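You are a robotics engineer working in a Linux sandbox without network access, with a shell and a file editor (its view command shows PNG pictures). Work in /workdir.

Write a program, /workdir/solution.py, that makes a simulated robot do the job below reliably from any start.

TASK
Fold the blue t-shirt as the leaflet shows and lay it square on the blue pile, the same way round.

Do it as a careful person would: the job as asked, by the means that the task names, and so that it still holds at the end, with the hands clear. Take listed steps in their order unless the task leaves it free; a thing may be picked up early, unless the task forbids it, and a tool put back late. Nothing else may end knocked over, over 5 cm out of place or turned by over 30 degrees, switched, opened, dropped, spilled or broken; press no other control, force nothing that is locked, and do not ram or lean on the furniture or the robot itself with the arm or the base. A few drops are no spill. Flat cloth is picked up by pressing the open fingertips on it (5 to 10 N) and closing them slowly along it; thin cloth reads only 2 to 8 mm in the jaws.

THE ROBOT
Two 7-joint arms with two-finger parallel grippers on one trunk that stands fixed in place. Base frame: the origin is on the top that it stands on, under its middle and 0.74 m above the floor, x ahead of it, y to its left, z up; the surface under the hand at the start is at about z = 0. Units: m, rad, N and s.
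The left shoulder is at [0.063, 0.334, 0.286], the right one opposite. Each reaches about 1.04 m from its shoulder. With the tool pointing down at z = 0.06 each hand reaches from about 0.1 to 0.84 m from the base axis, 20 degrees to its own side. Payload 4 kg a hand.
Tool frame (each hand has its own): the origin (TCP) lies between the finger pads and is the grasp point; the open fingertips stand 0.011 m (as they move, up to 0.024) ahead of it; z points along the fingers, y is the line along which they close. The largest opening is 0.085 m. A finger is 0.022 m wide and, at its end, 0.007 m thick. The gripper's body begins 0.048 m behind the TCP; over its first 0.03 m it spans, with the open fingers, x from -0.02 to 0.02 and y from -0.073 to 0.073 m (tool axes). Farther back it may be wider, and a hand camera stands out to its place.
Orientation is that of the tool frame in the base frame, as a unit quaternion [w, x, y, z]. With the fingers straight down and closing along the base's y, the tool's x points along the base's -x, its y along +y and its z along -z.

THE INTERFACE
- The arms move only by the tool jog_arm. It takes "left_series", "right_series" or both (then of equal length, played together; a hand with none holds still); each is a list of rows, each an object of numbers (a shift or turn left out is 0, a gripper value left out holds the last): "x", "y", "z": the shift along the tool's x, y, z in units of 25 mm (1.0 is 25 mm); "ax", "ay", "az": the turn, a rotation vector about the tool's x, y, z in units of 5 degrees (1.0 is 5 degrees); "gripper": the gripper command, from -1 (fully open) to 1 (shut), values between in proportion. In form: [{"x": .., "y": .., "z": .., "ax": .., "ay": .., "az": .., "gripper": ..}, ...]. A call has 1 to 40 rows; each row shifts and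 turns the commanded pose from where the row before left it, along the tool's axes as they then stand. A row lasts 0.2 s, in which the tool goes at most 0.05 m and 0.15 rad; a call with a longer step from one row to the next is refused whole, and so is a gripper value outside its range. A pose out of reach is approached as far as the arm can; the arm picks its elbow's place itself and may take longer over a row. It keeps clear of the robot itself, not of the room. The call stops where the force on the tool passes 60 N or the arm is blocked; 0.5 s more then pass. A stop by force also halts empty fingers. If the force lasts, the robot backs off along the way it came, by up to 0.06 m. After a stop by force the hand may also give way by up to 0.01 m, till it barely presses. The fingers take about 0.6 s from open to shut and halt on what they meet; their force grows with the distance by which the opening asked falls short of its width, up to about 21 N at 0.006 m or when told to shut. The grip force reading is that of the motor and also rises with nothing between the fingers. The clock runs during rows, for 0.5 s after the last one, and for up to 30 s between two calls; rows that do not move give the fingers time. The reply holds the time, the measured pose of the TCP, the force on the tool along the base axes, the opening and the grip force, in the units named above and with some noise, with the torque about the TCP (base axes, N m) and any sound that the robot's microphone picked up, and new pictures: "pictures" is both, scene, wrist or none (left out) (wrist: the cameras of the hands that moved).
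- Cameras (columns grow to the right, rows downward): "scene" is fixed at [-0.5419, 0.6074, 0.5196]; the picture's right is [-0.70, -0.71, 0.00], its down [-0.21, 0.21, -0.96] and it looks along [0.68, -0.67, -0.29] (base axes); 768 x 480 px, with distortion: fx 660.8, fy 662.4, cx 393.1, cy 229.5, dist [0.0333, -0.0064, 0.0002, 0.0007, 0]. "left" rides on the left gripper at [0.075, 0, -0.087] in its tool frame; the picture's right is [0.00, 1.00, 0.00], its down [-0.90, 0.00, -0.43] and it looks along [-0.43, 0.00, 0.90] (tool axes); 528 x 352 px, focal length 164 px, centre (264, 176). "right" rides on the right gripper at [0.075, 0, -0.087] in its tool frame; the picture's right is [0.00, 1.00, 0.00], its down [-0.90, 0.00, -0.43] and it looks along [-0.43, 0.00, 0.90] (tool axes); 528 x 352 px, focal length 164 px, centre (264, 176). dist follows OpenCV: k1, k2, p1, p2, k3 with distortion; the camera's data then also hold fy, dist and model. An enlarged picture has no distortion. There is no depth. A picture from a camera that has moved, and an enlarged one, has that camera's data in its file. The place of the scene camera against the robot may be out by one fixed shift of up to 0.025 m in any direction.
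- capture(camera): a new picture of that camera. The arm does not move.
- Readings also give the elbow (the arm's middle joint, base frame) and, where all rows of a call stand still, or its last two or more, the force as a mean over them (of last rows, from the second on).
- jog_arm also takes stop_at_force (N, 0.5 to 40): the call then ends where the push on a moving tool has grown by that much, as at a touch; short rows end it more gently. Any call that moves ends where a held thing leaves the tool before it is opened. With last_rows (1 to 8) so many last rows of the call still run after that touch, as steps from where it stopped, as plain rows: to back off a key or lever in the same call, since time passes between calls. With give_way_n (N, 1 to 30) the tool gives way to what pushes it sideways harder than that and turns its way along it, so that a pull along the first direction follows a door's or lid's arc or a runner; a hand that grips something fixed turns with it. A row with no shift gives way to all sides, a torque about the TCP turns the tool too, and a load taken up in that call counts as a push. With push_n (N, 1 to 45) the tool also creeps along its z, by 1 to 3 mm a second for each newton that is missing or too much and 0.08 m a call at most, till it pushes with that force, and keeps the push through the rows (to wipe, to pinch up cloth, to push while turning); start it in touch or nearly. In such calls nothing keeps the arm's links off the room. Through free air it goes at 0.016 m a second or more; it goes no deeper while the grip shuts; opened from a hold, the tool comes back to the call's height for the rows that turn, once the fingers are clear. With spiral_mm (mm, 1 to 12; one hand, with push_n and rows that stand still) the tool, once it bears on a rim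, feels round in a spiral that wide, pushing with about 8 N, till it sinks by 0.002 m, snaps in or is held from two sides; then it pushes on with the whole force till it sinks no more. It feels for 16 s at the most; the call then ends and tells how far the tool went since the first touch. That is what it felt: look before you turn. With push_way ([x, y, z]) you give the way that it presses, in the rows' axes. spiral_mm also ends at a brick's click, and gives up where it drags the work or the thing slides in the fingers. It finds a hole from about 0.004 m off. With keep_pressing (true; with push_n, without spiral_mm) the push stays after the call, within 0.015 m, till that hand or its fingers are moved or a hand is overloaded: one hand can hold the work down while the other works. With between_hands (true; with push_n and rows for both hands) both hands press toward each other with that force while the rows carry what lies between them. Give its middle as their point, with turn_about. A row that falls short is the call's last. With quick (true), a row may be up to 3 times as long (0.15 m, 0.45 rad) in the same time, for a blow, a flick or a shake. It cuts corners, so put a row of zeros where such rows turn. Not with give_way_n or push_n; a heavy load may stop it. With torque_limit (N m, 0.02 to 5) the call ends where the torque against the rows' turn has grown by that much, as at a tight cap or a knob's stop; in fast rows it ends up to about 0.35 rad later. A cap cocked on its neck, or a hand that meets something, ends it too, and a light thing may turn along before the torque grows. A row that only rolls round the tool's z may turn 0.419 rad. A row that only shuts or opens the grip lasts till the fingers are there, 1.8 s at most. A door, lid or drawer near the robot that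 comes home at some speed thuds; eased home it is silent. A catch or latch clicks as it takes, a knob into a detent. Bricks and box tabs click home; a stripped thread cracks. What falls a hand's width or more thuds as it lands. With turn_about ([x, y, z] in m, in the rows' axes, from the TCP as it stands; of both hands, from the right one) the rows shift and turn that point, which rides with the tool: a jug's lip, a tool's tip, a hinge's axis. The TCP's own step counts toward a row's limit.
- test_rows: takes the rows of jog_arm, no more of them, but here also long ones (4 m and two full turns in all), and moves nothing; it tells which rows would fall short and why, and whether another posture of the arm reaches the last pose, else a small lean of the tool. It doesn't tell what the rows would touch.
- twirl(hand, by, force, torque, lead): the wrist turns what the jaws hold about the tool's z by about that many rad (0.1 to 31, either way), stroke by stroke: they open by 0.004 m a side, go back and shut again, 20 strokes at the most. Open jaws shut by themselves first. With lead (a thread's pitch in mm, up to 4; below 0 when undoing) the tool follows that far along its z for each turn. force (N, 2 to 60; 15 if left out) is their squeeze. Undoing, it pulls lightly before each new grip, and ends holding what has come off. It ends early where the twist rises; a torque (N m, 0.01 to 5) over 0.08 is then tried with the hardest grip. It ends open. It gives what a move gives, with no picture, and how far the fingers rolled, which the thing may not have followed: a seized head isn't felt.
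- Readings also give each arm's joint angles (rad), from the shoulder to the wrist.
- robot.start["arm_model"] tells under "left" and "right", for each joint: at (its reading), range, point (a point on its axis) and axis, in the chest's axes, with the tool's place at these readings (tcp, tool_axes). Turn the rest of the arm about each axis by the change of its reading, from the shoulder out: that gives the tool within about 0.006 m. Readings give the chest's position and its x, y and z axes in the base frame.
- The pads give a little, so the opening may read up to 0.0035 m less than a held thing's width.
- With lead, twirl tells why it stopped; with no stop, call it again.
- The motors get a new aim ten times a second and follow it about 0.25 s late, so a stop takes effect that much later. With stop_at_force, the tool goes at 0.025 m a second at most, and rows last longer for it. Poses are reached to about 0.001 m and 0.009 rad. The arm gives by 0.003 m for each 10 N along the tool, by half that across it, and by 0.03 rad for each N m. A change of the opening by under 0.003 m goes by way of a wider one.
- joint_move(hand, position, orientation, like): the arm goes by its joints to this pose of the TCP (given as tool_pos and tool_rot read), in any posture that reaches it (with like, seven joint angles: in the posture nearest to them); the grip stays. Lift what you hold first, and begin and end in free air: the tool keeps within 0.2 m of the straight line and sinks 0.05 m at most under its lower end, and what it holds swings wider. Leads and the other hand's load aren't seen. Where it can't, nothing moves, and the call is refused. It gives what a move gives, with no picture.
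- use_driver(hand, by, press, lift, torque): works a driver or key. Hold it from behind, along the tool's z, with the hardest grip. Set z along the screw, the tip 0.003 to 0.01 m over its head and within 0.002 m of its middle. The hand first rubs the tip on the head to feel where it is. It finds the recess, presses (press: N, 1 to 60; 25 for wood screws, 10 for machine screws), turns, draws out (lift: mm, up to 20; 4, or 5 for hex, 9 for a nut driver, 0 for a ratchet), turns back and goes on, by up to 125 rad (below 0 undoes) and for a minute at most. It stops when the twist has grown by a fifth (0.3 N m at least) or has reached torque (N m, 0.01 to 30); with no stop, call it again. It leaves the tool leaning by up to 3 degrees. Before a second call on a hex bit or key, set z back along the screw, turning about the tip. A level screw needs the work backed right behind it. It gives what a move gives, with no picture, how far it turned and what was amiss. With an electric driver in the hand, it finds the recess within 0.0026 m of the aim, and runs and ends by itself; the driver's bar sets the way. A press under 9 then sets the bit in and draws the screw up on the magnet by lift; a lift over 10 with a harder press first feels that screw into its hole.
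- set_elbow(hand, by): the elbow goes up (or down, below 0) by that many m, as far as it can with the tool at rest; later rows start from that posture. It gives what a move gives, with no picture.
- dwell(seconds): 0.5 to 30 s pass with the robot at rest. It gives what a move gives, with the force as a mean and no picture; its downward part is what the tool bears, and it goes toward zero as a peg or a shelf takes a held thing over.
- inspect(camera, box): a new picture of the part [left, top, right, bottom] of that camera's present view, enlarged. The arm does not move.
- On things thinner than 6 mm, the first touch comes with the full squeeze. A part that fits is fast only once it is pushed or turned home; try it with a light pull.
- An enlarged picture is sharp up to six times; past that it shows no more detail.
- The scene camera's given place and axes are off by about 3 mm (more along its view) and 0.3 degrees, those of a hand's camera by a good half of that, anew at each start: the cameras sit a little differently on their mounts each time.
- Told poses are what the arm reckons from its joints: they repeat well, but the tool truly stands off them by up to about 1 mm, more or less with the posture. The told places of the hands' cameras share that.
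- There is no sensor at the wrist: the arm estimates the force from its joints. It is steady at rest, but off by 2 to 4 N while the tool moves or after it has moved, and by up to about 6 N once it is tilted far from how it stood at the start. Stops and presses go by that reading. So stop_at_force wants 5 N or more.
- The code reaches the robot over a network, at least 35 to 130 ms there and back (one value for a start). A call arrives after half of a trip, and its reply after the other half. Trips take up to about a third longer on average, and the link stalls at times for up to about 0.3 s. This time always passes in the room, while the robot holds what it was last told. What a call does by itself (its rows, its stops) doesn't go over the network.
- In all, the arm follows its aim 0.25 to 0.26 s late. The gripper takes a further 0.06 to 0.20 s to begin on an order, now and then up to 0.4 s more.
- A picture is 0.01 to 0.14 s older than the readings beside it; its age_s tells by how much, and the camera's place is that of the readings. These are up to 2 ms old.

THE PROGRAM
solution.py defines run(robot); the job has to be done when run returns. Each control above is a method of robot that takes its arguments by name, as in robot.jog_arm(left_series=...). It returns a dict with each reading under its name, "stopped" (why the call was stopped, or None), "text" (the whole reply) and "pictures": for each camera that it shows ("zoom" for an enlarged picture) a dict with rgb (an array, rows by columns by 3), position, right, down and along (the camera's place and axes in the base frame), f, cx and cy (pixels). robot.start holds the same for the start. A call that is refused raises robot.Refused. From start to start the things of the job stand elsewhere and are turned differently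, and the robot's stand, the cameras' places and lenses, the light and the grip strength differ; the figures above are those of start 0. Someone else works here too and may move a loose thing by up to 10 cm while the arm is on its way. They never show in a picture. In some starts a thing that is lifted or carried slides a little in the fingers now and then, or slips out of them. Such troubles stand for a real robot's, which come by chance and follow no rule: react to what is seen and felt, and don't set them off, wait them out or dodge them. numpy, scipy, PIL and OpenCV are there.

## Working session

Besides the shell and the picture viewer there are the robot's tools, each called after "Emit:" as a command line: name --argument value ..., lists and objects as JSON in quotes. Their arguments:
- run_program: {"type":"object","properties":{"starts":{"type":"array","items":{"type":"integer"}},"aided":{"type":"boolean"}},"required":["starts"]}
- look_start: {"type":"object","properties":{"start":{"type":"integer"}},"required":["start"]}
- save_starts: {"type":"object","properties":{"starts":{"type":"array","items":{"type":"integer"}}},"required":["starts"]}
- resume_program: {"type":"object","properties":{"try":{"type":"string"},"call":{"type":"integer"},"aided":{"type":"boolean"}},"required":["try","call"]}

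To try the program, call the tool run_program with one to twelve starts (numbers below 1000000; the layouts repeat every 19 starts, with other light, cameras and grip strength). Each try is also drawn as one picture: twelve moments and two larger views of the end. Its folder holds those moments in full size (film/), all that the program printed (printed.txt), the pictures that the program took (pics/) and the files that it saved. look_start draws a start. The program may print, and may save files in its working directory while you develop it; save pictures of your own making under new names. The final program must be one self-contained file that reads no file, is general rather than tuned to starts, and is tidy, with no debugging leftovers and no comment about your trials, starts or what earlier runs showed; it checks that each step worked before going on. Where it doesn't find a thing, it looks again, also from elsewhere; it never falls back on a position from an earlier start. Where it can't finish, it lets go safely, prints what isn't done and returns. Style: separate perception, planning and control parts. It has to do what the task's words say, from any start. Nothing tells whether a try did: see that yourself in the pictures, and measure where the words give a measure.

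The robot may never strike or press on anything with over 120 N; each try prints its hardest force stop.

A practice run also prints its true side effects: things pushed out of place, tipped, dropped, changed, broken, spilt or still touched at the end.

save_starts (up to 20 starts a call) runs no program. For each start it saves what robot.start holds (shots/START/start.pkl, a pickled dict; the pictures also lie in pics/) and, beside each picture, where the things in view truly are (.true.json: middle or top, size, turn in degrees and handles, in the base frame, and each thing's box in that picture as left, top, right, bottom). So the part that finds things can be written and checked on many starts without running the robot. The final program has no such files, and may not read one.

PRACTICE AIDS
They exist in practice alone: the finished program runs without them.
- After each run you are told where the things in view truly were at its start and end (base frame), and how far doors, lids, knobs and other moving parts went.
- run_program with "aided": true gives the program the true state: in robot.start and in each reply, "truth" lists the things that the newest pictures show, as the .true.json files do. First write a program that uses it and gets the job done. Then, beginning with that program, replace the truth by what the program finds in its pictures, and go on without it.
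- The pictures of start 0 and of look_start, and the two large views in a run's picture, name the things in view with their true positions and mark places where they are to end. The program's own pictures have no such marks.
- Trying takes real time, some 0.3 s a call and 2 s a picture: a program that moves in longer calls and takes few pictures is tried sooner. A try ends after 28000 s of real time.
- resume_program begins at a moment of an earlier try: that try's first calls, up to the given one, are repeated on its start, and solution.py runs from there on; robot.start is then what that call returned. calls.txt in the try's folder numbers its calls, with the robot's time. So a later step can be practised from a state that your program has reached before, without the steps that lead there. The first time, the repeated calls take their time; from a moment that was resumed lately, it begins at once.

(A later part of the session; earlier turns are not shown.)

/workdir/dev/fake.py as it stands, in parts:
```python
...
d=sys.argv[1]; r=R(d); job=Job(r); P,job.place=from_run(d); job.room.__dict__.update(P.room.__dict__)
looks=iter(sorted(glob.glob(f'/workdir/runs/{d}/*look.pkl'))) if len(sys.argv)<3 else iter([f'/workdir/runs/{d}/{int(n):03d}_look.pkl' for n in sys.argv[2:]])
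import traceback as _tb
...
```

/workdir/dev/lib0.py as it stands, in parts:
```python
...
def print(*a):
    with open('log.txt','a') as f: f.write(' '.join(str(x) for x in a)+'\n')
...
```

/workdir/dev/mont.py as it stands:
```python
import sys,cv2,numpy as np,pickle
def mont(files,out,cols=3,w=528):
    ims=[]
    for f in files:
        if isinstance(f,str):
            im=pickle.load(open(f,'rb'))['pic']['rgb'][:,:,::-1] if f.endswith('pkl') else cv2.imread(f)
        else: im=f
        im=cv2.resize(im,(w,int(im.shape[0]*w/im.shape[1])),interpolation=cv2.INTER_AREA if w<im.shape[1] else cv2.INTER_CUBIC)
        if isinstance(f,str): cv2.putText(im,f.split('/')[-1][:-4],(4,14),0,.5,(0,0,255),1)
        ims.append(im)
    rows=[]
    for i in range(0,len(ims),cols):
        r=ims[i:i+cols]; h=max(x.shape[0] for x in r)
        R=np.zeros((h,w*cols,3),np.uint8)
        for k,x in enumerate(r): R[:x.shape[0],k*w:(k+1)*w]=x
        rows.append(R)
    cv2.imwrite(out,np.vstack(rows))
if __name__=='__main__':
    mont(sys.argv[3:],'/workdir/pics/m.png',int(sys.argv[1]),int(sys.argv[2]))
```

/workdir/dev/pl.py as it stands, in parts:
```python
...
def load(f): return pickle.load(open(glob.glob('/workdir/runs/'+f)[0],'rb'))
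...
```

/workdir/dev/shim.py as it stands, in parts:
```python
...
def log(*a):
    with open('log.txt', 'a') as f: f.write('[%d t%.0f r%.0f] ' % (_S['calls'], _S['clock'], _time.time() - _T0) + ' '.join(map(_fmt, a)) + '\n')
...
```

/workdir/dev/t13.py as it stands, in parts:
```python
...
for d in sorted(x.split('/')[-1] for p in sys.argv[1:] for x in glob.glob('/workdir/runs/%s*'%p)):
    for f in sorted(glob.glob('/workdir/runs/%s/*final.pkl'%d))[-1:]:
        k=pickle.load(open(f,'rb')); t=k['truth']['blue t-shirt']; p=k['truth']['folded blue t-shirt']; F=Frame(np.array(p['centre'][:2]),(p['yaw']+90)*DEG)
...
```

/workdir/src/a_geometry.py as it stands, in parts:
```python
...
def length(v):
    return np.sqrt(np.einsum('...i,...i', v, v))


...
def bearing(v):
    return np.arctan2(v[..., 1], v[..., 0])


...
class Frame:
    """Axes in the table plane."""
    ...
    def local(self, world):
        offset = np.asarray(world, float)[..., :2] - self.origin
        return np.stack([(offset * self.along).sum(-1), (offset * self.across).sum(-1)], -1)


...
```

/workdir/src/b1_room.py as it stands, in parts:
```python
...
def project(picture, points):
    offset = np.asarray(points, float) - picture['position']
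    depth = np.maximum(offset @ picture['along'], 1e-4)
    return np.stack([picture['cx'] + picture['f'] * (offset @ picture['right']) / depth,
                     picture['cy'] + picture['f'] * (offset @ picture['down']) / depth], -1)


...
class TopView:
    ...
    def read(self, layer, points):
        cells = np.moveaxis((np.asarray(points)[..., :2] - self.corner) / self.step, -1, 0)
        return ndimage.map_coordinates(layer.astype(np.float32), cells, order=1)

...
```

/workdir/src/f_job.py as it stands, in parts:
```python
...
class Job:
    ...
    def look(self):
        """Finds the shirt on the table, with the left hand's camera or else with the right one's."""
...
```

View /workdir/pics/m.png

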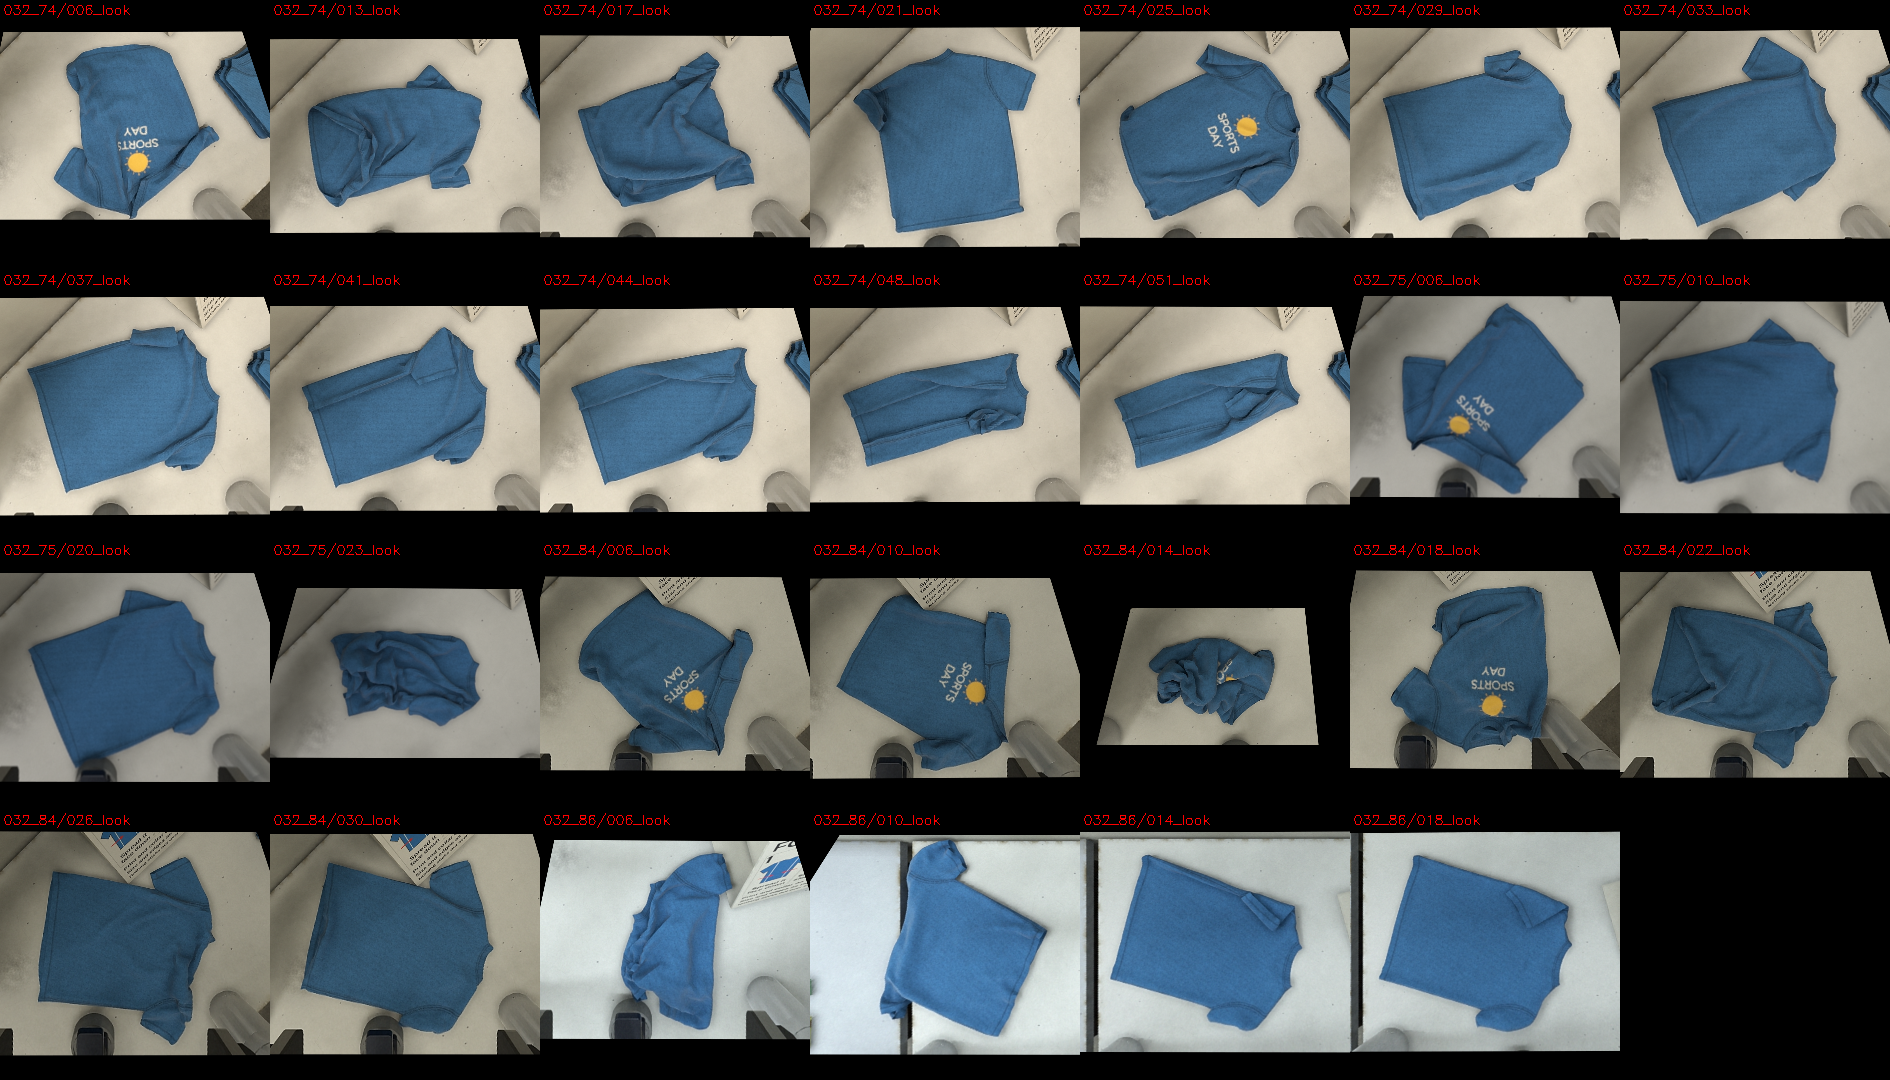

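```bash
cd /workdir && sed -n 1,140p runs/032_start72/log.txt | cut -c1-150 | grep -v "place\|plan " | head -110
```

```text
[1 t2 r2]   . jog l [0.32, -0.045, 0.48] F[0, 0, 3] g85.1 r [0.339, -0.52, 0.451] F[2, 0, -1] g85.1
[1 t2 r2] travel ['r', 'l']
[2 t12 r13]   . joi l [0.321, -0.045, 0.48] F[0, 1, 3] g85.1 r [0.34, -0.52, 0.45] F[0, -1, 1] g85.1
[3 t22 r25]   . joi l [0.32, -0.045, 0.48] F[0, -2, 2] g85.1 r [0.34, -0.52, 0.45] F[0, 0, 1] g85.1
[5 t22 r31] leaflet [0.672, -0.346, 0.913] 0.456
[6 t24 r34]   . jog l [0.32, -0.045, 0.48] F[-1, -1, 2] g85.1 r [0.34, -0.521, 0.4] F[0, 0, 0] g85.1
[8 t26 r37]   . jog l [0.32, -0.045, 0.48] F[-1, 0, 2] g85.1 r [0.34, -0.52, 0.45] F[0, 0, -1] g85.1
[8 t26 r37] leaflet [0.644, -0.356, 0.768] 1.208
[8 t26 r40] wall 443.937 [0.682, 0.731] 0.453
[8 t26 r40] wall 262.114 [0.731, -0.682] 1.011
[8 t26 r40] travel ['r', 'l']
[9 t30 r45]   . joi l [0.32, -0.045, 0.48] F[-1, -1, 3] g85.1 r [0.336, -0.47, 0.33] F[0, 0, 0] g85.1
[10 t30 r377] KEEP 1 room open 0.24 top 0.073
[10 t30 r377] travel ['r', 'l']
[11 t63 r407]   . joi l [0.32, -0.045, 0.48] F[-1, -1, 2] g85.1 r [0.34, -0.52, 0.45] F[1, 0, 1] g85.1
[13 t63 r409] KEEP 2 look open 0.24 top 0.073
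[13 t63 r977] SHIRT   area 0.034 [0.154, -0.05] -5 [19.7, 1.0, 3.7, 2.9, -16.1, 18.5]
[13 t63 r991] PLAN Shake cost 6.7 strain 0.02 [0.0, 0.0, 1.0] [0.017, -0.037, -0.361, 1.0, -0.012, -0.004, 0.054, 0.224, 0.085] [[4, 16, 1], [4, 15, 2
[13 t63 r991] travel ['l', 'r']
[14 t98 r1028]   . joi l [0.113, -0.072, 0.14] F[-1, -2, 3] g85.1 r [0.34, -0.52, 0.45] F[-1, 0, 0] g85.1
[15 t108 r1042]   . joi l [0.113, -0.072, 0.14] F[0, -1, 4] g85.1 r [0.339, -0.109, 0.141] F[1, -1, 1] g85.1
[16 t109 r1045]   . jog l [0.102, -0.066, 0.081] F[-2, -2, 4] g33.7 r [0.351, -0.114, 0.079] F[0, -1, 1] g34.3
[17 t109 r1047] KEEP 3 hover open 0.24 top 0.073
[18 t109 r1048] hover agree 0.875 0.99 -0.005
[19 t109 r1049] KEEP 4 hover open 0.24 top 0.073
[20 t109 r1050] hover agree 0.92 0.936 0.004
[21 t111 r1080]   . jog l [0.102, -0.065, 0.027] F[-1, -1, 7] g34.0 r [0.344, -0.111, 0.026] F[2, 0, 4] g34.7
[22 t113 r1144]   . jog l [0.112, -0.071, 0.028] F[-3, 1, 6] g5.6 r [0.333, -0.106, 0.028] F[1, -2, 6] g6.3
[23 t119 r1285]   . jog l [0.112, -0.071, 0.028] F[-3, 1, 6] g5.6 r [0.333, -0.106, 0.028] F[1, -2, 6] g6.3
[23 t119 r1285] dev 0.094 0.043
[24 t123 r1411]   . jog l [0.095, -0.177, 0.456] F[-1, -1, 3] g2.6 r [0.288, -0.25, 0.455] F[0, 1, 2] g4.0
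[24 t123 r1411] dev 0.071 0.008
[25 t124 r1483]   . jog l [0.097, -0.235, 0.455] F[-2, 0, 3] g2.6 r [0.278, -0.334, 0.455] F[-1, 2, 1] g4.0
[26 t125 r1510]   . jog l [0.088, -0.23, 0.456] F[-2, -1, 2] g2.6 r [0.288, -0.34, 0.456] F[-1, 0, 1] g4.0
[26 t125 r1510] pull 0.232 -0.183
[27 t126 r1523]   . jog l [0.078, -0.224, 0.456] F[1, -1, 2] g2.6 r [0.297, -0.344, 0.456] F[-1, 1, 1] g4.0
[27 t126 r1523] pull 0.254 1.313
[28 t127 r1535]   . jog l [0.069, -0.219, 0.456] F[1, 0, -1] g2.6 r [0.307, -0.35, 0.456] F[-1, 1, 1] g4.0
[28 t127 r1535] pull 0.276 1.134
[29 t128 r1548]   . jog l [0.061, -0.215, 0.456] F[4, -1, 1] g3.3 r [0.316, -0.355, 0.456] F[-6, 3, 1] g4.0
[29 t128 r1548] pull 0.298 4.947
[29 t128 r1549] dev 0.108 0.16
[30 t134 r1667]   . jog l [0.293, 0.205, 0.045] F[-1, -3, 2] g2.6 r [0.518, 0.073, 0.046] F[0, -1, 0] g4.0
[32 t134 r1676] KEEP 5 held open 0.8 top 0.045
[33 t136 r1695]   . jog l [0.293, 0.205, 0.045] F[-1, -3, 2] g50.2 r [0.518, 0.074, 0.046] F[2, -1, 0] g50.2
[33 t136 r1695] dev 0.143 0.027
[34 t137 r1697]   . jog l [0.303, 0.223, 0.155] F[-1, -1, 3] g50.2 r [0.502, 0.065, 0.15] F[0, -1, 0] g50.2
[34 t137 r1698] travel ['r', 'l', 'r']
[35 t148 r1713]   . joi l [0.303, 0.224, 0.155] F[-1, 0, 3] g50.2 r [0.284, -0.364, 0.462] F[2, -2, 0] g50.2
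[36 t157 r1727]   . joi l [0.32, -0.045, 0.48] F[-2, 1, 1] g50.2 r [0.284, -0.364, 0.462] F[0, -1, -2] g50.2
[37 t158 r1730]   . joi l [0.32, -0.045, 0.48] F[-2, 1, 1] g50.2 r [0.34, -0.521, 0.45] F[0, 1, 0] g50.2
```

```bash
cd /workdir && cat > dev/tm.py <<'E'
import re,sys,glob,collections
tot=collections.defaultdict(lambda:[0,0,0])
for f in glob.glob('/workdir/runs/%s_*/log.txt'%sys.argv[1]):
    pt=pr=0
    for l in open(f):
        m=re.match(r'\[(\d+) t(\d+) r(\d+)\]\s+(\S+)\s*(\S*)\s*(\S*)',l)
        if not m: continue
        t,r=int(m[2]),int(m[3]); k=m[5] if m[4]=='.' else (m[4]+' '+m[6] if m[4]=='KEEP' else m[4])
        tot[k][0]+=1; tot[k][1]+=t-pt; tot[k][2]+=r-pr; pt,pr=t,r
for k,v in sorted(tot.items(),key=lambda kv:-kv[1][2])[:12]: print(k,v)
E
python dev/tm.py 032
```

```text
jog [1213, 2590, 32528]
plan [1023, 0, 11165]
joi [677, 4427, 6549]
KEEP held [92, 0, 511]
KEEP look [115, 0, 249]
KEEP hover [216, 0, 218]
hover [216, 0, 189]
TROUBLE [12, 0, 93]
leaflet [14, 0, 89]
travel [262, 0, 51]
wall [24, 0, 35]
KEEP final [5, 0, 13]
```

```bash
cd /workdir && cat dev/v.py; for d in runs/030_* runs/032_*; do echo -n "${d#runs/} "; grep -m1 "PLAN Shake" $d/log.txt | sed 's/.*strain//' | cut -c1-110; done; grep -h -A1 "g[0-9]\.[0-9] r.* g[0-9]\.[0-9]$" runs/032_start73/log.txt | head -0; grep "jog_arm" runs/032_start72/calls.txt | sed -n 5,9p | cut -c1-250
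```

```text
# usage: v.py [-c cx,cy] [-r reach] [-n cols] [-z height] [-p px] files...  -> top views to pics/m.png ; -w raw pictures
import sys,pickle,glob
exec(open('/workdir/dev/pl.py').read())
a=sys.argv[1:]; o=dict(c='.26,-.05',r='.32',n='4',z='.004',p='400',w='0',o='m')
while a and a[0].startswith('-'): o[a[0][1]]=a[1]; a=a[2:]
c=np.array(eval(o['c'])) if o['c'] not in('pile','shirt') else None; r=float(o['r']); px=int(o['p']); ims=[]
for f in a:
    d=pickle.load(open(f,'rb'))
    for pic in ([d['pic']] if 'pic' in d else d['pics']):
        if o['w']=='1':
            im=cv2.resize(pic['rgb'],(px,int(px*pic['rgb'].shape[0]/pic['rgb'].shape[1])),interpolation=cv2.INTER_AREA)
        else:
            cc=c
            if o['c']=='pile':
                cc=pickle.load(open(glob.glob(f.rsplit('/',1)[0]+'/*room.pkl')[0],'rb'))['state'][2][0] if glob.glob(f.rsplit('/',1)[0]+'/*room.pkl') else np.array(d['truth']['folded blue t-shirt']['centre'][:2])
            if o['c']=='shirt': cc=np.array(d['truth']['blue t-shirt']['centre'][:2])
            g=np.linspace(r,-r,px); P=np.stack(np.meshgrid(cc[0]+g,cc[1]+g,indexing='ij'),-1)
            im=sample(pic,pic['rgb'],raised(P,float(o['z'])))
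        im=np.ascontiguousarray(im); cv2.putText(im,f.replace('runs/','').replace('.pkl','').replace('start',''),(3,14),0,.45,(255,0,0),1); ims.append(im)
n=int(o['n']); H=max(i.shape[0] for i in ims); ims=[np.pad(i,((0,H-i.shape[0]),(0,0),(0,0))) for i in ims]
while len(ims)%n: ims.append(ims[0]*0)
cv2.imwrite('/workdir/pics/%s.png'%o['o'],np.vstack([np.hstack(ims[i:i+n]) for i in range(0,len(ims),n)])[...,::-1])
030_start57  0.02 [0.0, 0.0, 0.0] [-0.023, -0.001, 1.186, -1.0, -0.002, 0.007, 0.078, 0.315, 0.28] [[4, 12, 10], [4, 36, 5
030_start58  0.21 [1.0, 0.0, 0.0] [0.023, -0.064, -0.403, 1.0, -0.011, 0.011, 0.06, 0.277, 0.217] [[4, 7, 24], [4, 39, 30]
030_start59  0.08 [0.0, 0.0, 0.0] [-0.014, 0.033, -2.417, 1.0, -0.011, -0.054, 0.067, 0.301, 0.553] [[4, 12, 21], [4, 11, 
030_start60  0.04 [0.0, 1.0, 0.0] [-0.039, 0.084, 0.773, -1.0, -0.002, -0.0, 0.065, 0.367, 0.327] [[8, 12, 13], [16, 34, 1
030_start61  0.08 [0.0, 1.0, 1.0] [0.023, -0.045, -0.011, -1.0, 0.03, 0.011, 0.06, 0.275, 0.249] [[4, 27, 21], [4, 23, 13]
030_start63  0.09 [0.0, 1.0, 1.0] [0.02, -0.052, 0.762, -1.0, 0.007, -0.011, 0.075, 0.288, 0.4] [[8, 10, 14], [6, 29, 26]]
030_start64  0.02 [0.0, 1.0, 0.0] [-0.008, 0.021, 0.327, -1.0, -0.0, 0.0, 0.072, 0.336, 0.34] [[4, 15, 13], [4, 40, 12]]
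030_start65  0.09 [1.0, 0.0, 1.0] [0.006, 0.032, 0.883, -1.0, -0.005, -0.002, 0.074, 0.583, 0.096] [[6, 12, 20], [5, 42, 2
030_start67  0.03 [1.0, 0.0, 0.0] [-0.001, 0.017, -0.048, 1.0, 0.017, 0.017, 0.075, 0.228, 0.397] [[6, 10, 19], [4, 49, 2]
030_start68  0.04 [1.0, 1.0, 0.0] [-0.003, 0.008, 1.143, 1.0, 0.0, 0.003, 0.077, 0.375, 0.361] [[4, 12, 12], [11, 32, 20]]
030_start69  0.03 [0.0, 0.0, 0.0] [0.026, -0.049, -0.499, -1.0, -0.007, -0.002, 0.061, 0.344, 0.339] [[4, 11, 26], [4, 35,
030_start71  0.10 [0.0, 1.0, 0.0] [0.03, -0.018, -0.266, -1.0, 0.001, 0.003, 0.057, 0.232, 0.286] [[7, 9, 2], [4, 36, 10]]
032_start72  0.02 [0.0, 0.0, 1.0] [0.017, -0.037, -0.361, 1.0, -0.012, -0.004, 0.054, 0.224, 0.085] [[4, 16, 1], [4, 15, 2
032_start73  0.12 [0.0, 1.0, 0.0] [0.008, 0.026, -1.843, -1.0, 0.057, 0.107, 0.04, 0.387, 0.451] [[4, 14, 13], [4, 24, 43]
032_start74  0.05 [0.0, 0.0, 1.0] [0.01, 0.023, -0.454, -1.0, 0.028, 0.006, 0.055, 0.432, 0.231] [[11, 26, 26], [4, 23, 13
032_start75  0.02 [0.0, 1.0, 0.0] [-0.017, 0.005, -1.44, -1.0, -0.019, -0.021, 0.051, 0.307, 0.602] [[4, 19, 9], [4, 31, 4
032_start76  0.02 [0.0, 0.0, 0.0] [0.0, -0.016, 1.495, -1.0, -0.003, 0.008, 0.071, 0.365, 0.336] [[4, 7, 12], [4, 28, 8]]
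032_start79  0.03 [0.0, 1.0, 0.0] [0.003, -0.015, 0.811, 1.0, -0.004, 0.005, 0.077, 0.476, 0.128] [[7, 18, 34], [16, 11, 1
032_start81  0.07 [1.0, 1.0, 0.0] [0.016, -0.046, 0.445, 1.0, 0.005, 0.021, 0.048, 0.133, 0.451] [[4, 7, 18], [4, 46, 14]]
032_start84  0.04 [0.0, 0.0, 1.0] [0.005, 0.007, 0.229, -1.0, 0.012, -0.004, 0.037, 0.17, 0.344] [[4, 3, 29], [4, 31, 11]]
032_start85  0.05 [0.0, 1.0, 1.0] [0.03, 0.066, -0.108, -1.0, 0.058, -0.02, 0.043, 0.057, 0.337] [[4, 6, 16], [5, 26, 8]]
032_start86  0.03 [1.0, 0.0, 0.0] [-0.017, -0.022, -0.084, -1.0, 0.003, 0.0, 0.079, 0.069, 0.521] [[5, 28, 32], [4, 9, 24]
032_start89  0.03 [0.0, 0.0, 0.0] [-0.006, -0.016, -1.744, -1.0, -0.003, 0.008, 0.041, 0.219, 0.644] [[9, 17, 6], [4, 27, 
032_start90  0.06 [0.0, 1.0, 1.0] [0.024, 0.025, -0.157, -1.0, 0.01, -0.005, 0.045, 0.108, 0.358] [[9, 9, 15], [4, 29, 9]]
21 111.1 s jog_arm
22 113.1 s jog_arm
23 118.7 s jog_arm
24 122.9 s jog_arm
25 124.3 s jog_arm
```

```bash
cd /workdir && python - <<'E'
s=open('dev/v.py').read()
s=s.replace("        im=np.ascontiguousarray(im);","""        im=np.ascontiguousarray(im)
        t=d.get('truth',{}).get('blue t-shirt')
        if o.get('t') and t:
            for k,p in enumerate(t['own_corners']+[t['top_edge_middle']] if 'own_corners' in t else []):
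                u=project(pic,np.array(p))*px/pic['rgb'].shape[1] if o['w']=='1' else ((cc+r-np.array(p[:2]))/(2*r)*px)[::-1]
                cv2.circle(im,tuple(int(v) for v in u),3,[(255,0,0),(255,0,0),(0,255,0),(0,255,0),(255,0,255)][k],-1)
       """)
open('dev/v.py','w').write(s)
import pickle
print(pickle.load(open('runs/032_start81/006_look.pkl','rb'))['truth']['blue t-shirt'])
E
```

```text
{'name': 'blue t-shirt', 'centre': [0.269, -0.083, 0.006], 'corners': [[0.458, -0.198, 0.016], [0.448, 0.067, 0.005], [0.162, 0.137, 0.01], [0.175, -0.26, 0.011]], 'top_z': 0.035, 'own_corners': [[0.438, 0.069, 0.002], [0.173, 0.144, 0.008], [0.1, -0.088, 0.027], [0.454, -0.147, 0.016]], 'lies_open': 0.77, 'neck': [0.209, -0.223, 0.018]}
```

```bash
cd /workdir && sed -i "s/t\['top_edge_middle'\]/t['neck']/" dev/v.py && python dev/v.py -c shirt -r 0.3 -n 8 -p 235 -t 1 runs/030_*/006_look.pkl runs/032_*/006_look.pkl runs/032_start89/009_look.pkl
```

```text
(no output)
```

View /workdir/pics/m.png

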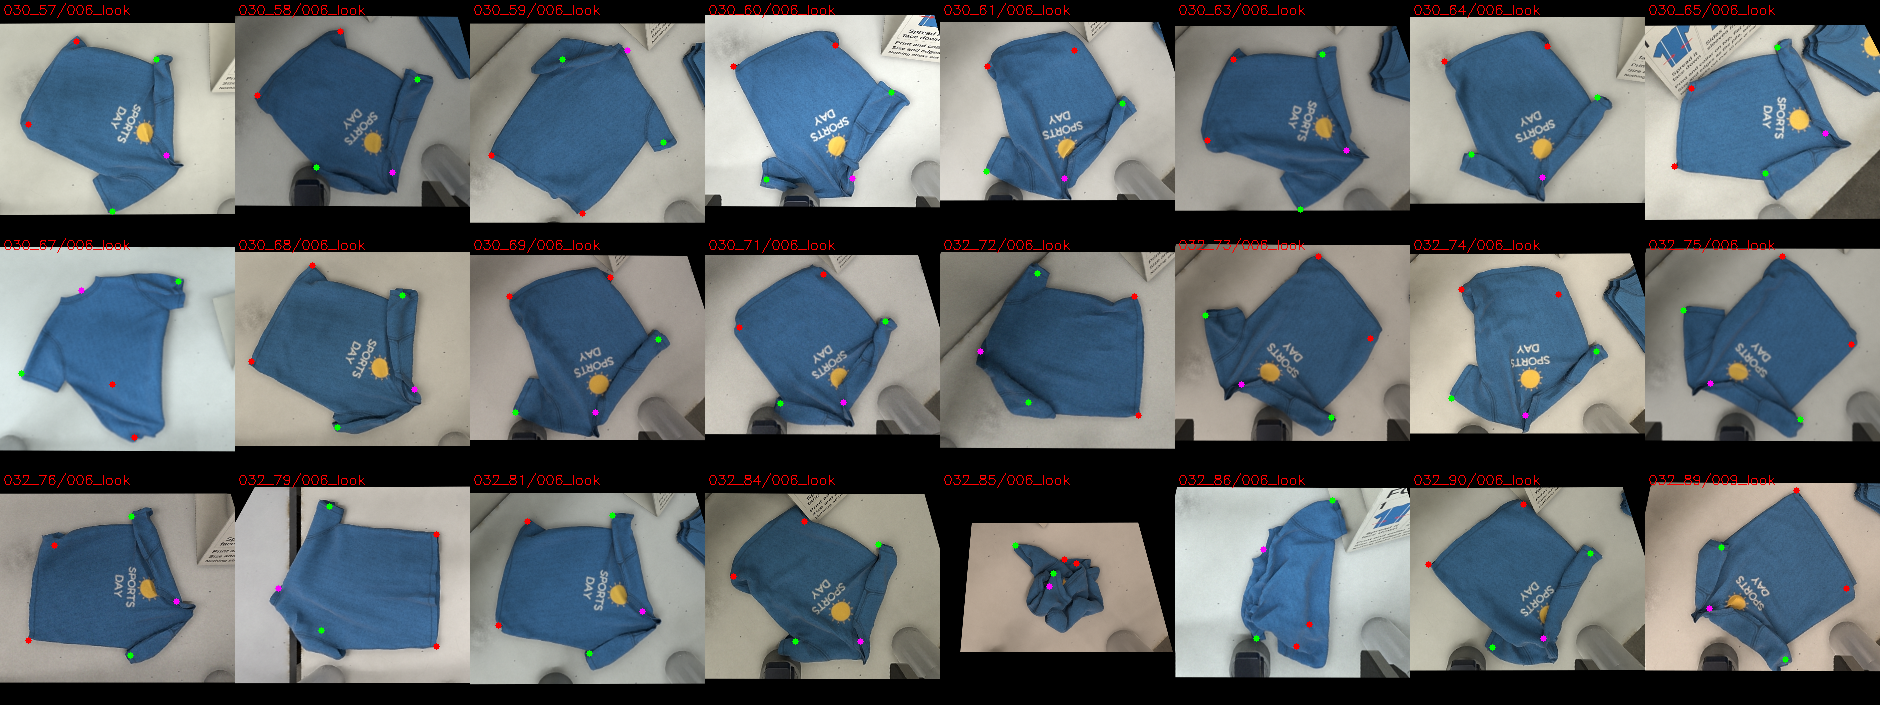

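```bash
cd /workdir && cat dev/pl.py | head -60; cat > dev/t14.py <<'E'
import sys,pickle,glob,re
exec(open('/workdir/dev/pl.py').read())
for d in sorted(sum((glob.glob('/workdir/runs/%s_*'%a) for a in sys.argv[1:]),[])):
    fin=sorted(glob.glob(d+'/*final.pkl')); looks=sorted(glob.glob(d+'/*look.pkl'))
    if not fin or not looks: continue
    out=[]
    for f in ([l for l in looks if l<fin[0]][-1],fin[0]):
        t=pickle.load(open(f,'rb'))['truth']['blue t-shirt']
        c=np.array(t['corners'])[:,:2]; n=np.array(t['neck'])[:2]
        far=c[np.argsort(length(c-n))[-2:]]
        fr=Frame(n,bearing(n-far.mean(0)))
        L=np.round(fr.local(np.array(t['own_corners']))*1000).astype(int); C=np.round(fr.local(c)*1000).astype(int)
        s=1 if 'final' in f else -1
        out.append('hem %s sl %s top%d w %s'%((L[:2]*(1,s)).tolist(),(L[2:]*(1,s)).tolist(),t['top_z']*1000-62*(s>0),sorted((C[np.argsort(C[:,0])[2:],1]*s).tolist())))
    print(d[-11:],' -> '.join(out).replace(', ',','))
E
python dev/t14.py 028 030 031 032
```

```text
import sys,pickle,time
sys.path.insert(0,'/workdir/dev')
import glob
exec(''.join(open(f).read() for f in sorted(glob.glob('/workdir/src/[a-y]*_*.py'))))
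from lay import things
from mont import mont
np.set_printoptions(precision=3,suppress=True,linewidth=160)
if 'Pile' not in globals():
    @dataclass
    class Pile:
        frame:Frame
        size:np.ndarray
        top:float
def log(*a): pass
def keep(*a,**k): pass
A_={0:.62,3:.6,7:.62,10:.65,11:.6}
def setup(s):
    st=pickle.load(open(f'/workdir/shots/{s}/start.pkl','rb'))
    arms={h:Arm(st['arm_model'][h],st['chest position'],st['chest axes']) for h in HANDS}
    T=things(s); l=T['leaflet']; p=T.get('folded blue t-shirt',dict(centre=[.061,-.564],yaw=-99))
    a=(l['yaw']+90)*DEG
    room=Room([(heading(0.),A_[s])] if s in A_ else [(heading(45*DEG),.445)],Frame(np.array(l['centre'][:2])-heading(a)*.0965,a),Pile(Frame(np.array(p['centre'][:2]),(p['yaw']+90)*DEG),np.array([.229,.189]),.062))
    n=-left_of(room.walls[0][0]); room.walls.append((n,room.pile.frame.origin@n+.22))
    return st,arms,room
def desc(pl):
    out=[]
    for h in HANDS:
        P=pl.poses[h]; tl=lambda R:round(math.degrees(math.acos(-R[2,2])))
        out.append('%s@%s yaw%4d tilt %s'%(h[0],pl.pinches[h].point,bearing(P[0][1][:,0])/DEG,[tl(P[i][1]) for i in(1,len(P)//2,-2)]))
    return 'cost %6.1f strain %.2f '%(pl.cost,pl.strain)+' '.join(out)+' '+str(pl.settings)
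def side(F,sg,ws=.2):
    inw=-sg*F.across
    return Fold([edge_pinch(F.world((.025,sg*.15)),inw),edge_pinch(F.world((.31,sg*ws)),inw)],Frame(F.world((0,sg*.092)),bearing(inw)),25*DEG,.012,.004)
def hem(F):
    return Fold([edge_pinch(F.world((0,sg*.07)),F.along) for sg in(-1,1)],Frame(F.world((.205,0)),F.angle),35*DEG,.025,.004)
def over(F,pile):
    ps=[edge_pinch(F.world((.415,sg*.07)),-F.along) for sg in(-1,1)]
    end=Frame(pile.frame.world((.08,0)),pile.frame.angle)
    return Lay(ps,.145,.2,[Lay.start(ps,end,1)],[.008,.008,.04],None,.062,30*DEG,.02)
def why(P,pl):
    out=[];c={}
    for h in HANDS:
        q=pl.postures[h];a=P.arms[h];c[h]=a.spheres(q);g=P.room.gaps(c[h])
        names=['trunk']+['wall%d'%i for i in range(len(P.room.walls))]+['leaf','pile','table']
        for n,x in zip(names,g):
            if x.min()<.021: out.append('%s:%s%.0f@%d'%(h[0],n,x.min()*1000,x.argmin()))
        j=a.room_in_joints(q)
        for k in range(7):
            if j[:,k].min()<.085: out.append('%s:q%d %.2f@%d'%(h[0],k+1,j[:,k].min(),j[:,k].argmin()))
        s=np.array([a.stretch(*p) for p in pl.poses[h]])
        if s.max()>.98: out.append('%s:far%.3f@%d'%(h[0],s.max(),s.argmax()))
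    b=between(c['left'],c['right'])
    if b.min()<.021: out.append('arms%.0f@%d'%(b.min()*1000,b.argmin()))
    return ' '.join(out)
def load(f): return pickle.load(open(glob.glob('/workdir/runs/'+f)[0],'rb'))
def from_run(d):
    s=int(d.split('start')[-1])%19; st=pickle.load(open(f'/workdir/shots/{s}/start.pkl','rb'))
    arms={h:Arm(st['arm_model'][h],st['chest position'],st['chest axes']) for h in HANDS}
    w,l,p,pl,size,top=load(d+'/*room.pkl')['state']
    room=Room(w,Frame(*l),Pile(Frame(*p),size,top))
028_start53 hem [[7,39],[-6,-50]] sl [[-75,-29],[-114,24]] top42 w [-104,83] -> hem [[-18,58],[-20,-61]] sl [[-67,-38],[-112,22]] top37 w [-90,86]
030_start57 hem [[-31,63],[-57,-47]] sl [[-68,-63],[-90,47]] top43 w [-75,94] -> hem [[-115,110],[-82,-48]] sl [[-63,-67],[-85,50]] top45 w [-77,85]
030_start59 hem [[0,49],[-12,-24]] sl [[-69,-61],[-103,28]] top39 w [-96,84] -> hem [[-26,81],[-33,-82]] sl [[-68,-64],[-91,29]] top41 w [-102,81]
030_start64 hem [[-26,17],[-26,-53]] sl [[-106,-79],[-99,28]] top45 w [-83,84] -> hem [[-47,117],[-71,-48]] sl [[-87,-76],[-25,76]] top44 w [-64,144]
030_start67 hem [[-2,46],[-10,-49]] sl [[-79,-80],[-115,25]] top41 w [-92,86] -> hem [[-32,99],[-39,-101]] sl [[-69,-99],[-108,16]] top43 w [-99,91]
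030_start68 hem [[-30,24],[-27,-45]] sl [[-79,-78],[-114,-11]] top39 w [-96,87] -> hem [[-39,67],[-15,-50]] sl [[-28,-84],[-37,-1]] top46 w [-83,100]
030_start69 hem [[-1,33],[-8,-68]] sl [[-108,-65],[-65,-13]] top38 w [-103,87] -> hem [[-17,76],[-19,-73]] sl [[-97,-65],[-67,-11]] top35 w [-76,95]
031_start53 hem [[7,39],[-6,-50]] sl [[-75,-29],[-114,24]] top42 w [-104,83] -> hem [[-21,70],[-22,-67]] sl [[-62,-34],[-111,31]] top35 w [-92,107]
032_start72 hem [[-13,27],[-12,-57]] sl [[-88,-58],[-111,17]] top35 w [-100,88] -> hem [[-24,56],[-21,-68]] sl [[-76,-63],[-105,24]] top36 w [-105,82]
032_start73 hem [[3,38],[-3,-48]] sl [[-72,-89],[-83,32]] top37 w [-98,87] -> hem [[-15,72],[-12,-63]] sl [[-63,-91],[-78,35]] top36 w [-104,90]
032_start76 hem [[-2,41],[-10,-56]] sl [[-85,-63],[-113,39]] top44 w [-97,85] -> hem [[-34,71],[-20,-84]] sl [[-66,-76],[-115,48]] top38 w [-86,79]
032_start89 hem [[6,50],[-5,-41]] sl [[-72,11],[-112,49]] top41 w [-95,88] -> hem [[-39,105],[-25,-114]] sl [[-13,-70],[-102,70]] top35 w [-142,96]
032_start90 hem [[4,47],[-5,-66]] sl [[-70,-82],[-86,15]] top53 w [-104,95] -> hem [[-26,103],[-5,-62]] sl [[-57,-75],[-77,26]] top37 w [-91,89]
```

```bash
cd /workdir && ls runs | tr '\n' ' '; for d in runs/025_* runs/026*; do echo "== $d"; grep -A22 "PLAN TurnOver" $d/log.txt | grep -v "dev \|plan " | cut -c1-140 | sed -n '1p;8,11p'; done; ls runs/025_*/*final.pkl runs/026*/*.pkl
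```

```text
002_start0 003_start0 004_start0 004_start16 004_start5 004_start8 005_start0 005_start11 005_start3 005_start7 006_start0 006_start11 006_start18 006_start19 006_start26 006_start30 006_start37 006_start49 006_start6 006_start7 007_start106 007_start11 007_start125 007_start144 007_start163 007_start182 007_start201 007_start220 007_start30 007_start49 007_start68 007_start87 008_start30 009_start30 010_start30 011_start30 012_start30 013_start30 014_start30 015_start30 016_start30 017_start30 018_start30 019_start0 019_start11 019_start30 020_start19 020_start20 020_start22 020_start24 020_start26 020_start27 020_start28 020_start29 020_start30 020_start33 020_start34 020_start35 021_start20 021_start22 021_start24 021_start26 021_start27 021_start30 021_start34 021_start47 022_start20 022_start24 022_start26 022_start27 022_start30 022_start34 022_start35 022_start47 023_start20 023_start26 023_start30 023_start47 024_start20 025_start38 025_start39 025_start41 025_start43 025_start45 025_start46 025_start49 025_start51 025_start53 025_start54 025_start56 025_start66 026_start53 027_start53 028_start53 029_start53 030_start57 030_start58 030_start59 030_start60 030_start61 030_start63 030_start64 030_start65 030_start67 030_start68 030_start69 030_start71 031_start53 032_start72 032_start73 032_start74 032_start75 032_start76 032_start79 032_start81 032_start84 032_start85 032_start86 032_start89 032_start90 == runs/025_start38
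[132 t334 r1684] PLAN TurnOver cost 11.9 strain 0.19 [0.0, 0.0, 0.0] [0.203, -0.532, -0.933, 1.0, 0.108, -0.081, 0.044] [[18, 57, 46], [10, 
[137 t347 r1705] hover agree 0.99 0.002
[138 t347 r1706] KEEP 27 hover open 0.27 top 0.051
[138 t347 r1706] hover agree 0.993 0.002
[139 t349 r1724]   . jog l [0.234, -0.165, 0.03] F[0, -1, 2] g25.6 r [0.365, -0.193, 0.028] F[0, -1, 4] g36.7
== runs/025_start39
== runs/025_start41
== runs/025_start43
== runs/025_start45
[132 t330 r1676] PLAN TurnOver cost 14.3 strain 0.07 [0.0, 0.0, 0.0] [0.263, -0.502, -0.633, 1.0, 0.148, -0.043, 0.04] [[20, 60, 50], [23, 2
[137 t342 r1695] KEEP 27 hover open 0.27 top 0.045
[137 t342 r1695] hover agree 0.987 0.001
[138 t343 r1713]   . jog l [0.17, -0.058, 0.029] F[-1, 2, 1] g26.5 r [0.258, -0.119, 0.029] F[-1, -1, 2] g25.8
[139 t345 r1760]   . jog l [0.175, -0.051, 0.029] F[-1, 1, 2] g6.1 r [0.264, -0.111, 0.029] F[-1, -1, 1] g6.5
== runs/025_start46
== runs/025_start49
== runs/025_start51
== runs/025_start53
[118 t322 r1620] PLAN TurnOver cost 20.7 strain 0.39 [0.0, 1.0, 0.0] [0.43, -0.413, -0.067, 1.0, 0.099, -0.02, 0.045] [[6, 60, 39], [22, 25,
[123 t340 r1637] KEEP 24 hover open 0.27 top 0.042
[123 t340 r1637] hover agree 0.825 -0.002
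[124 t341 r1643]   . jog l [0.22, -0.296, 0.028] F[2, 2, 3] g26.0 r [0.31, -0.336, 0.029] F[0, 2, 0] g25.5
[125 t343 r1659]   . jog l [0.223, -0.288, 0.03] F[-1, -2, 3] g3.9 r [0.313, -0.327, 0.03] F[-1, 0, 3] g6.4
== runs/025_start54
== runs/025_start56
== runs/025_start66
== runs/026_start53
runs/025_start38/030_final.pklls: cannot access 'runs/026*/*.pkl': No such file or directory
```

```bash
cd /workdir && for s in 38 45 53; do grep -A32 "PLAN TurnOver" runs/025_start$s/log.txt | grep -v "dev \|plan \|joi" | cut -c1-130 | sed -n '7,16p'; ls runs/025_start$s/*.pkl | tail -6 | xargs -n1 basename | tr '\n' ' '; echo; done; python dev/v.py -w 1 -t 1 -n 5 -p 380 runs/025_start38/02[5-8]*.pkl runs/025_start53/02[2-5]*.pkl runs/025_start45/02[5-8]*.pkl runs/025_start38/030*.pkl
```

```text
[138 t347 r1706] hover agree 0.993 0.002
[139 t349 r1724]   . jog l [0.234, -0.165, 0.03] F[0, -1, 2] g25.6 r [0.365, -0.193, 0.028] F[0, -1, 4] g36.7
[140 t350 r1772]   . jog l [0.236, -0.156, 0.03] F[-2, -1, 2] g5.7 r [0.367, -0.179, 0.031] F[0, -2, 6] g7.6
[141 t351 r1802]   . jog l [0.236, -0.156, 0.03] F[-2, 0, 3] g2.3 r [0.367, -0.179, 0.03] F[0, 0, 5] g3.2
[142 t355 r1892]   . jog l [0.226, -0.366, 0.283] F[-1, -1, 0] g2.3 r [0.335, -0.448, 0.293] F[1, 2, 0] g3.2
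[143 t358 r1959]   . jog l [-0.03, -0.566, 0.283] F[-1, -2, 0] g2.3 r [0.004, -0.699, 0.295] F[1, 0, -1] g3.2
[143 t358 r1959]    | left hand out of reach, approached as far as the arm can: row 12 (row 12: the arm would meet the other arm; 
[146 t358 r1969] KEEP 28 hang open 0.11 top 0.285
[147 t362 r2042]   . jog l [0.197, -0.456, 0.09] F[-1, 0, 1] g2.3 r [0.245, -0.587, 0.097] F[-2, -2, -1] g3.2
[149 t362 r2049] KEEP 29 held open 0.29 top 0.109
025_look.pkl 026_hover.pkl 027_hover.pkl 028_hang.pkl 029_held.pkl 030_final.pkl 
[137 t342 r1695] hover agree 0.987 0.001
[138 t343 r1713]   . jog l [0.17, -0.058, 0.029] F[-1, 2, 1] g26.5 r [0.258, -0.119, 0.029] F[-1, -1, 2] g25.8
[139 t345 r1760]   . jog l [0.175, -0.051, 0.029] F[-1, 1, 2] g6.1 r [0.264, -0.111, 0.029] F[-1, -1, 1] g6.5
[140 t346 r1790]   . jog l [0.176, -0.05, 0.029] F[-2, 2, 2] g0.0 r [0.264, -0.111, 0.03] F[-1, 0, 1] g1.7
[140 t346 r1790] MISSED a pinch came up empty
[141 t348 r1812]   . jog l [0.176, -0.05, 0.029] F[-2, 2, 2] g40.1 r [0.264, -0.111, 0.03] F[-2, -1, 0] g39.4
[142 t349 r1829]   . jog l [0.148, -0.045, 0.105] F[-1, 1, 2] g40.1 r [0.283, -0.135, 0.104] F[-2, 1, 2] g39.4
[142 t349 r1829] travel ['right', 'left']
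[145 t359 r1849]   . jog l [0.32, -0.045, 0.48] F[0, 1, 1] g85.3 r [0.34, -0.52, 0.45] F[0, 2, 0] g85.3
[147 t359 r1851] KEEP 28 look open 0.27 top 0.043
025_look.pkl 026_hover.pkl 027_hover.pkl 028_look.pkl 029_hover.pkl 030_hover.pkl 
[123 t340 r1637] hover agree 0.825 -0.002
[124 t341 r1643]   . jog l [0.22, -0.296, 0.028] F[2, 2, 3] g26.0 r [0.31, -0.336, 0.029] F[0, 2, 0] g25.5
[125 t343 r1659]   . jog l [0.223, -0.288, 0.03] F[-1, -2, 3] g3.9 r [0.313, -0.327, 0.03] F[-1, 0, 3] g6.4
[126 t344 r1681]   . jog l [0.223, -0.288, 0.029] F[-1, -2, 3] g2.1 r [0.314, -0.326, 0.03] F[0, 2, 3] g0.0
[126 t344 r1681] MISSED a pinch came up empty
[127 t346 r1727]   . jog l [0.224, -0.287, 0.027] F[0, -2, 0] g40.0 r [0.314, -0.326, 0.031] F[-2, 1, -2] g40.0
[128 t347 r1745]   . jog l [0.223, -0.296, 0.107] F[-1, 0, -3] g40.0 r [0.337, -0.346, 0.104] F[-2, 2, -2] g40.0
[128 t347 r1745] travel ['left', 'right']
[131 t362 r1769]   . jog l [0.32, -0.045, 0.48] F[0, 0, -2] g85.1 r [0.34, -0.52, 0.45] F[0, 1, -2] g85.1
[133 t362 r1771] KEEP 25 look open 0.27 top 0.042
025_look.pkl 026_hover.pkl 027_hover.pkl 028_look.pkl 029_hover.pkl 030_hover.pkl 
```

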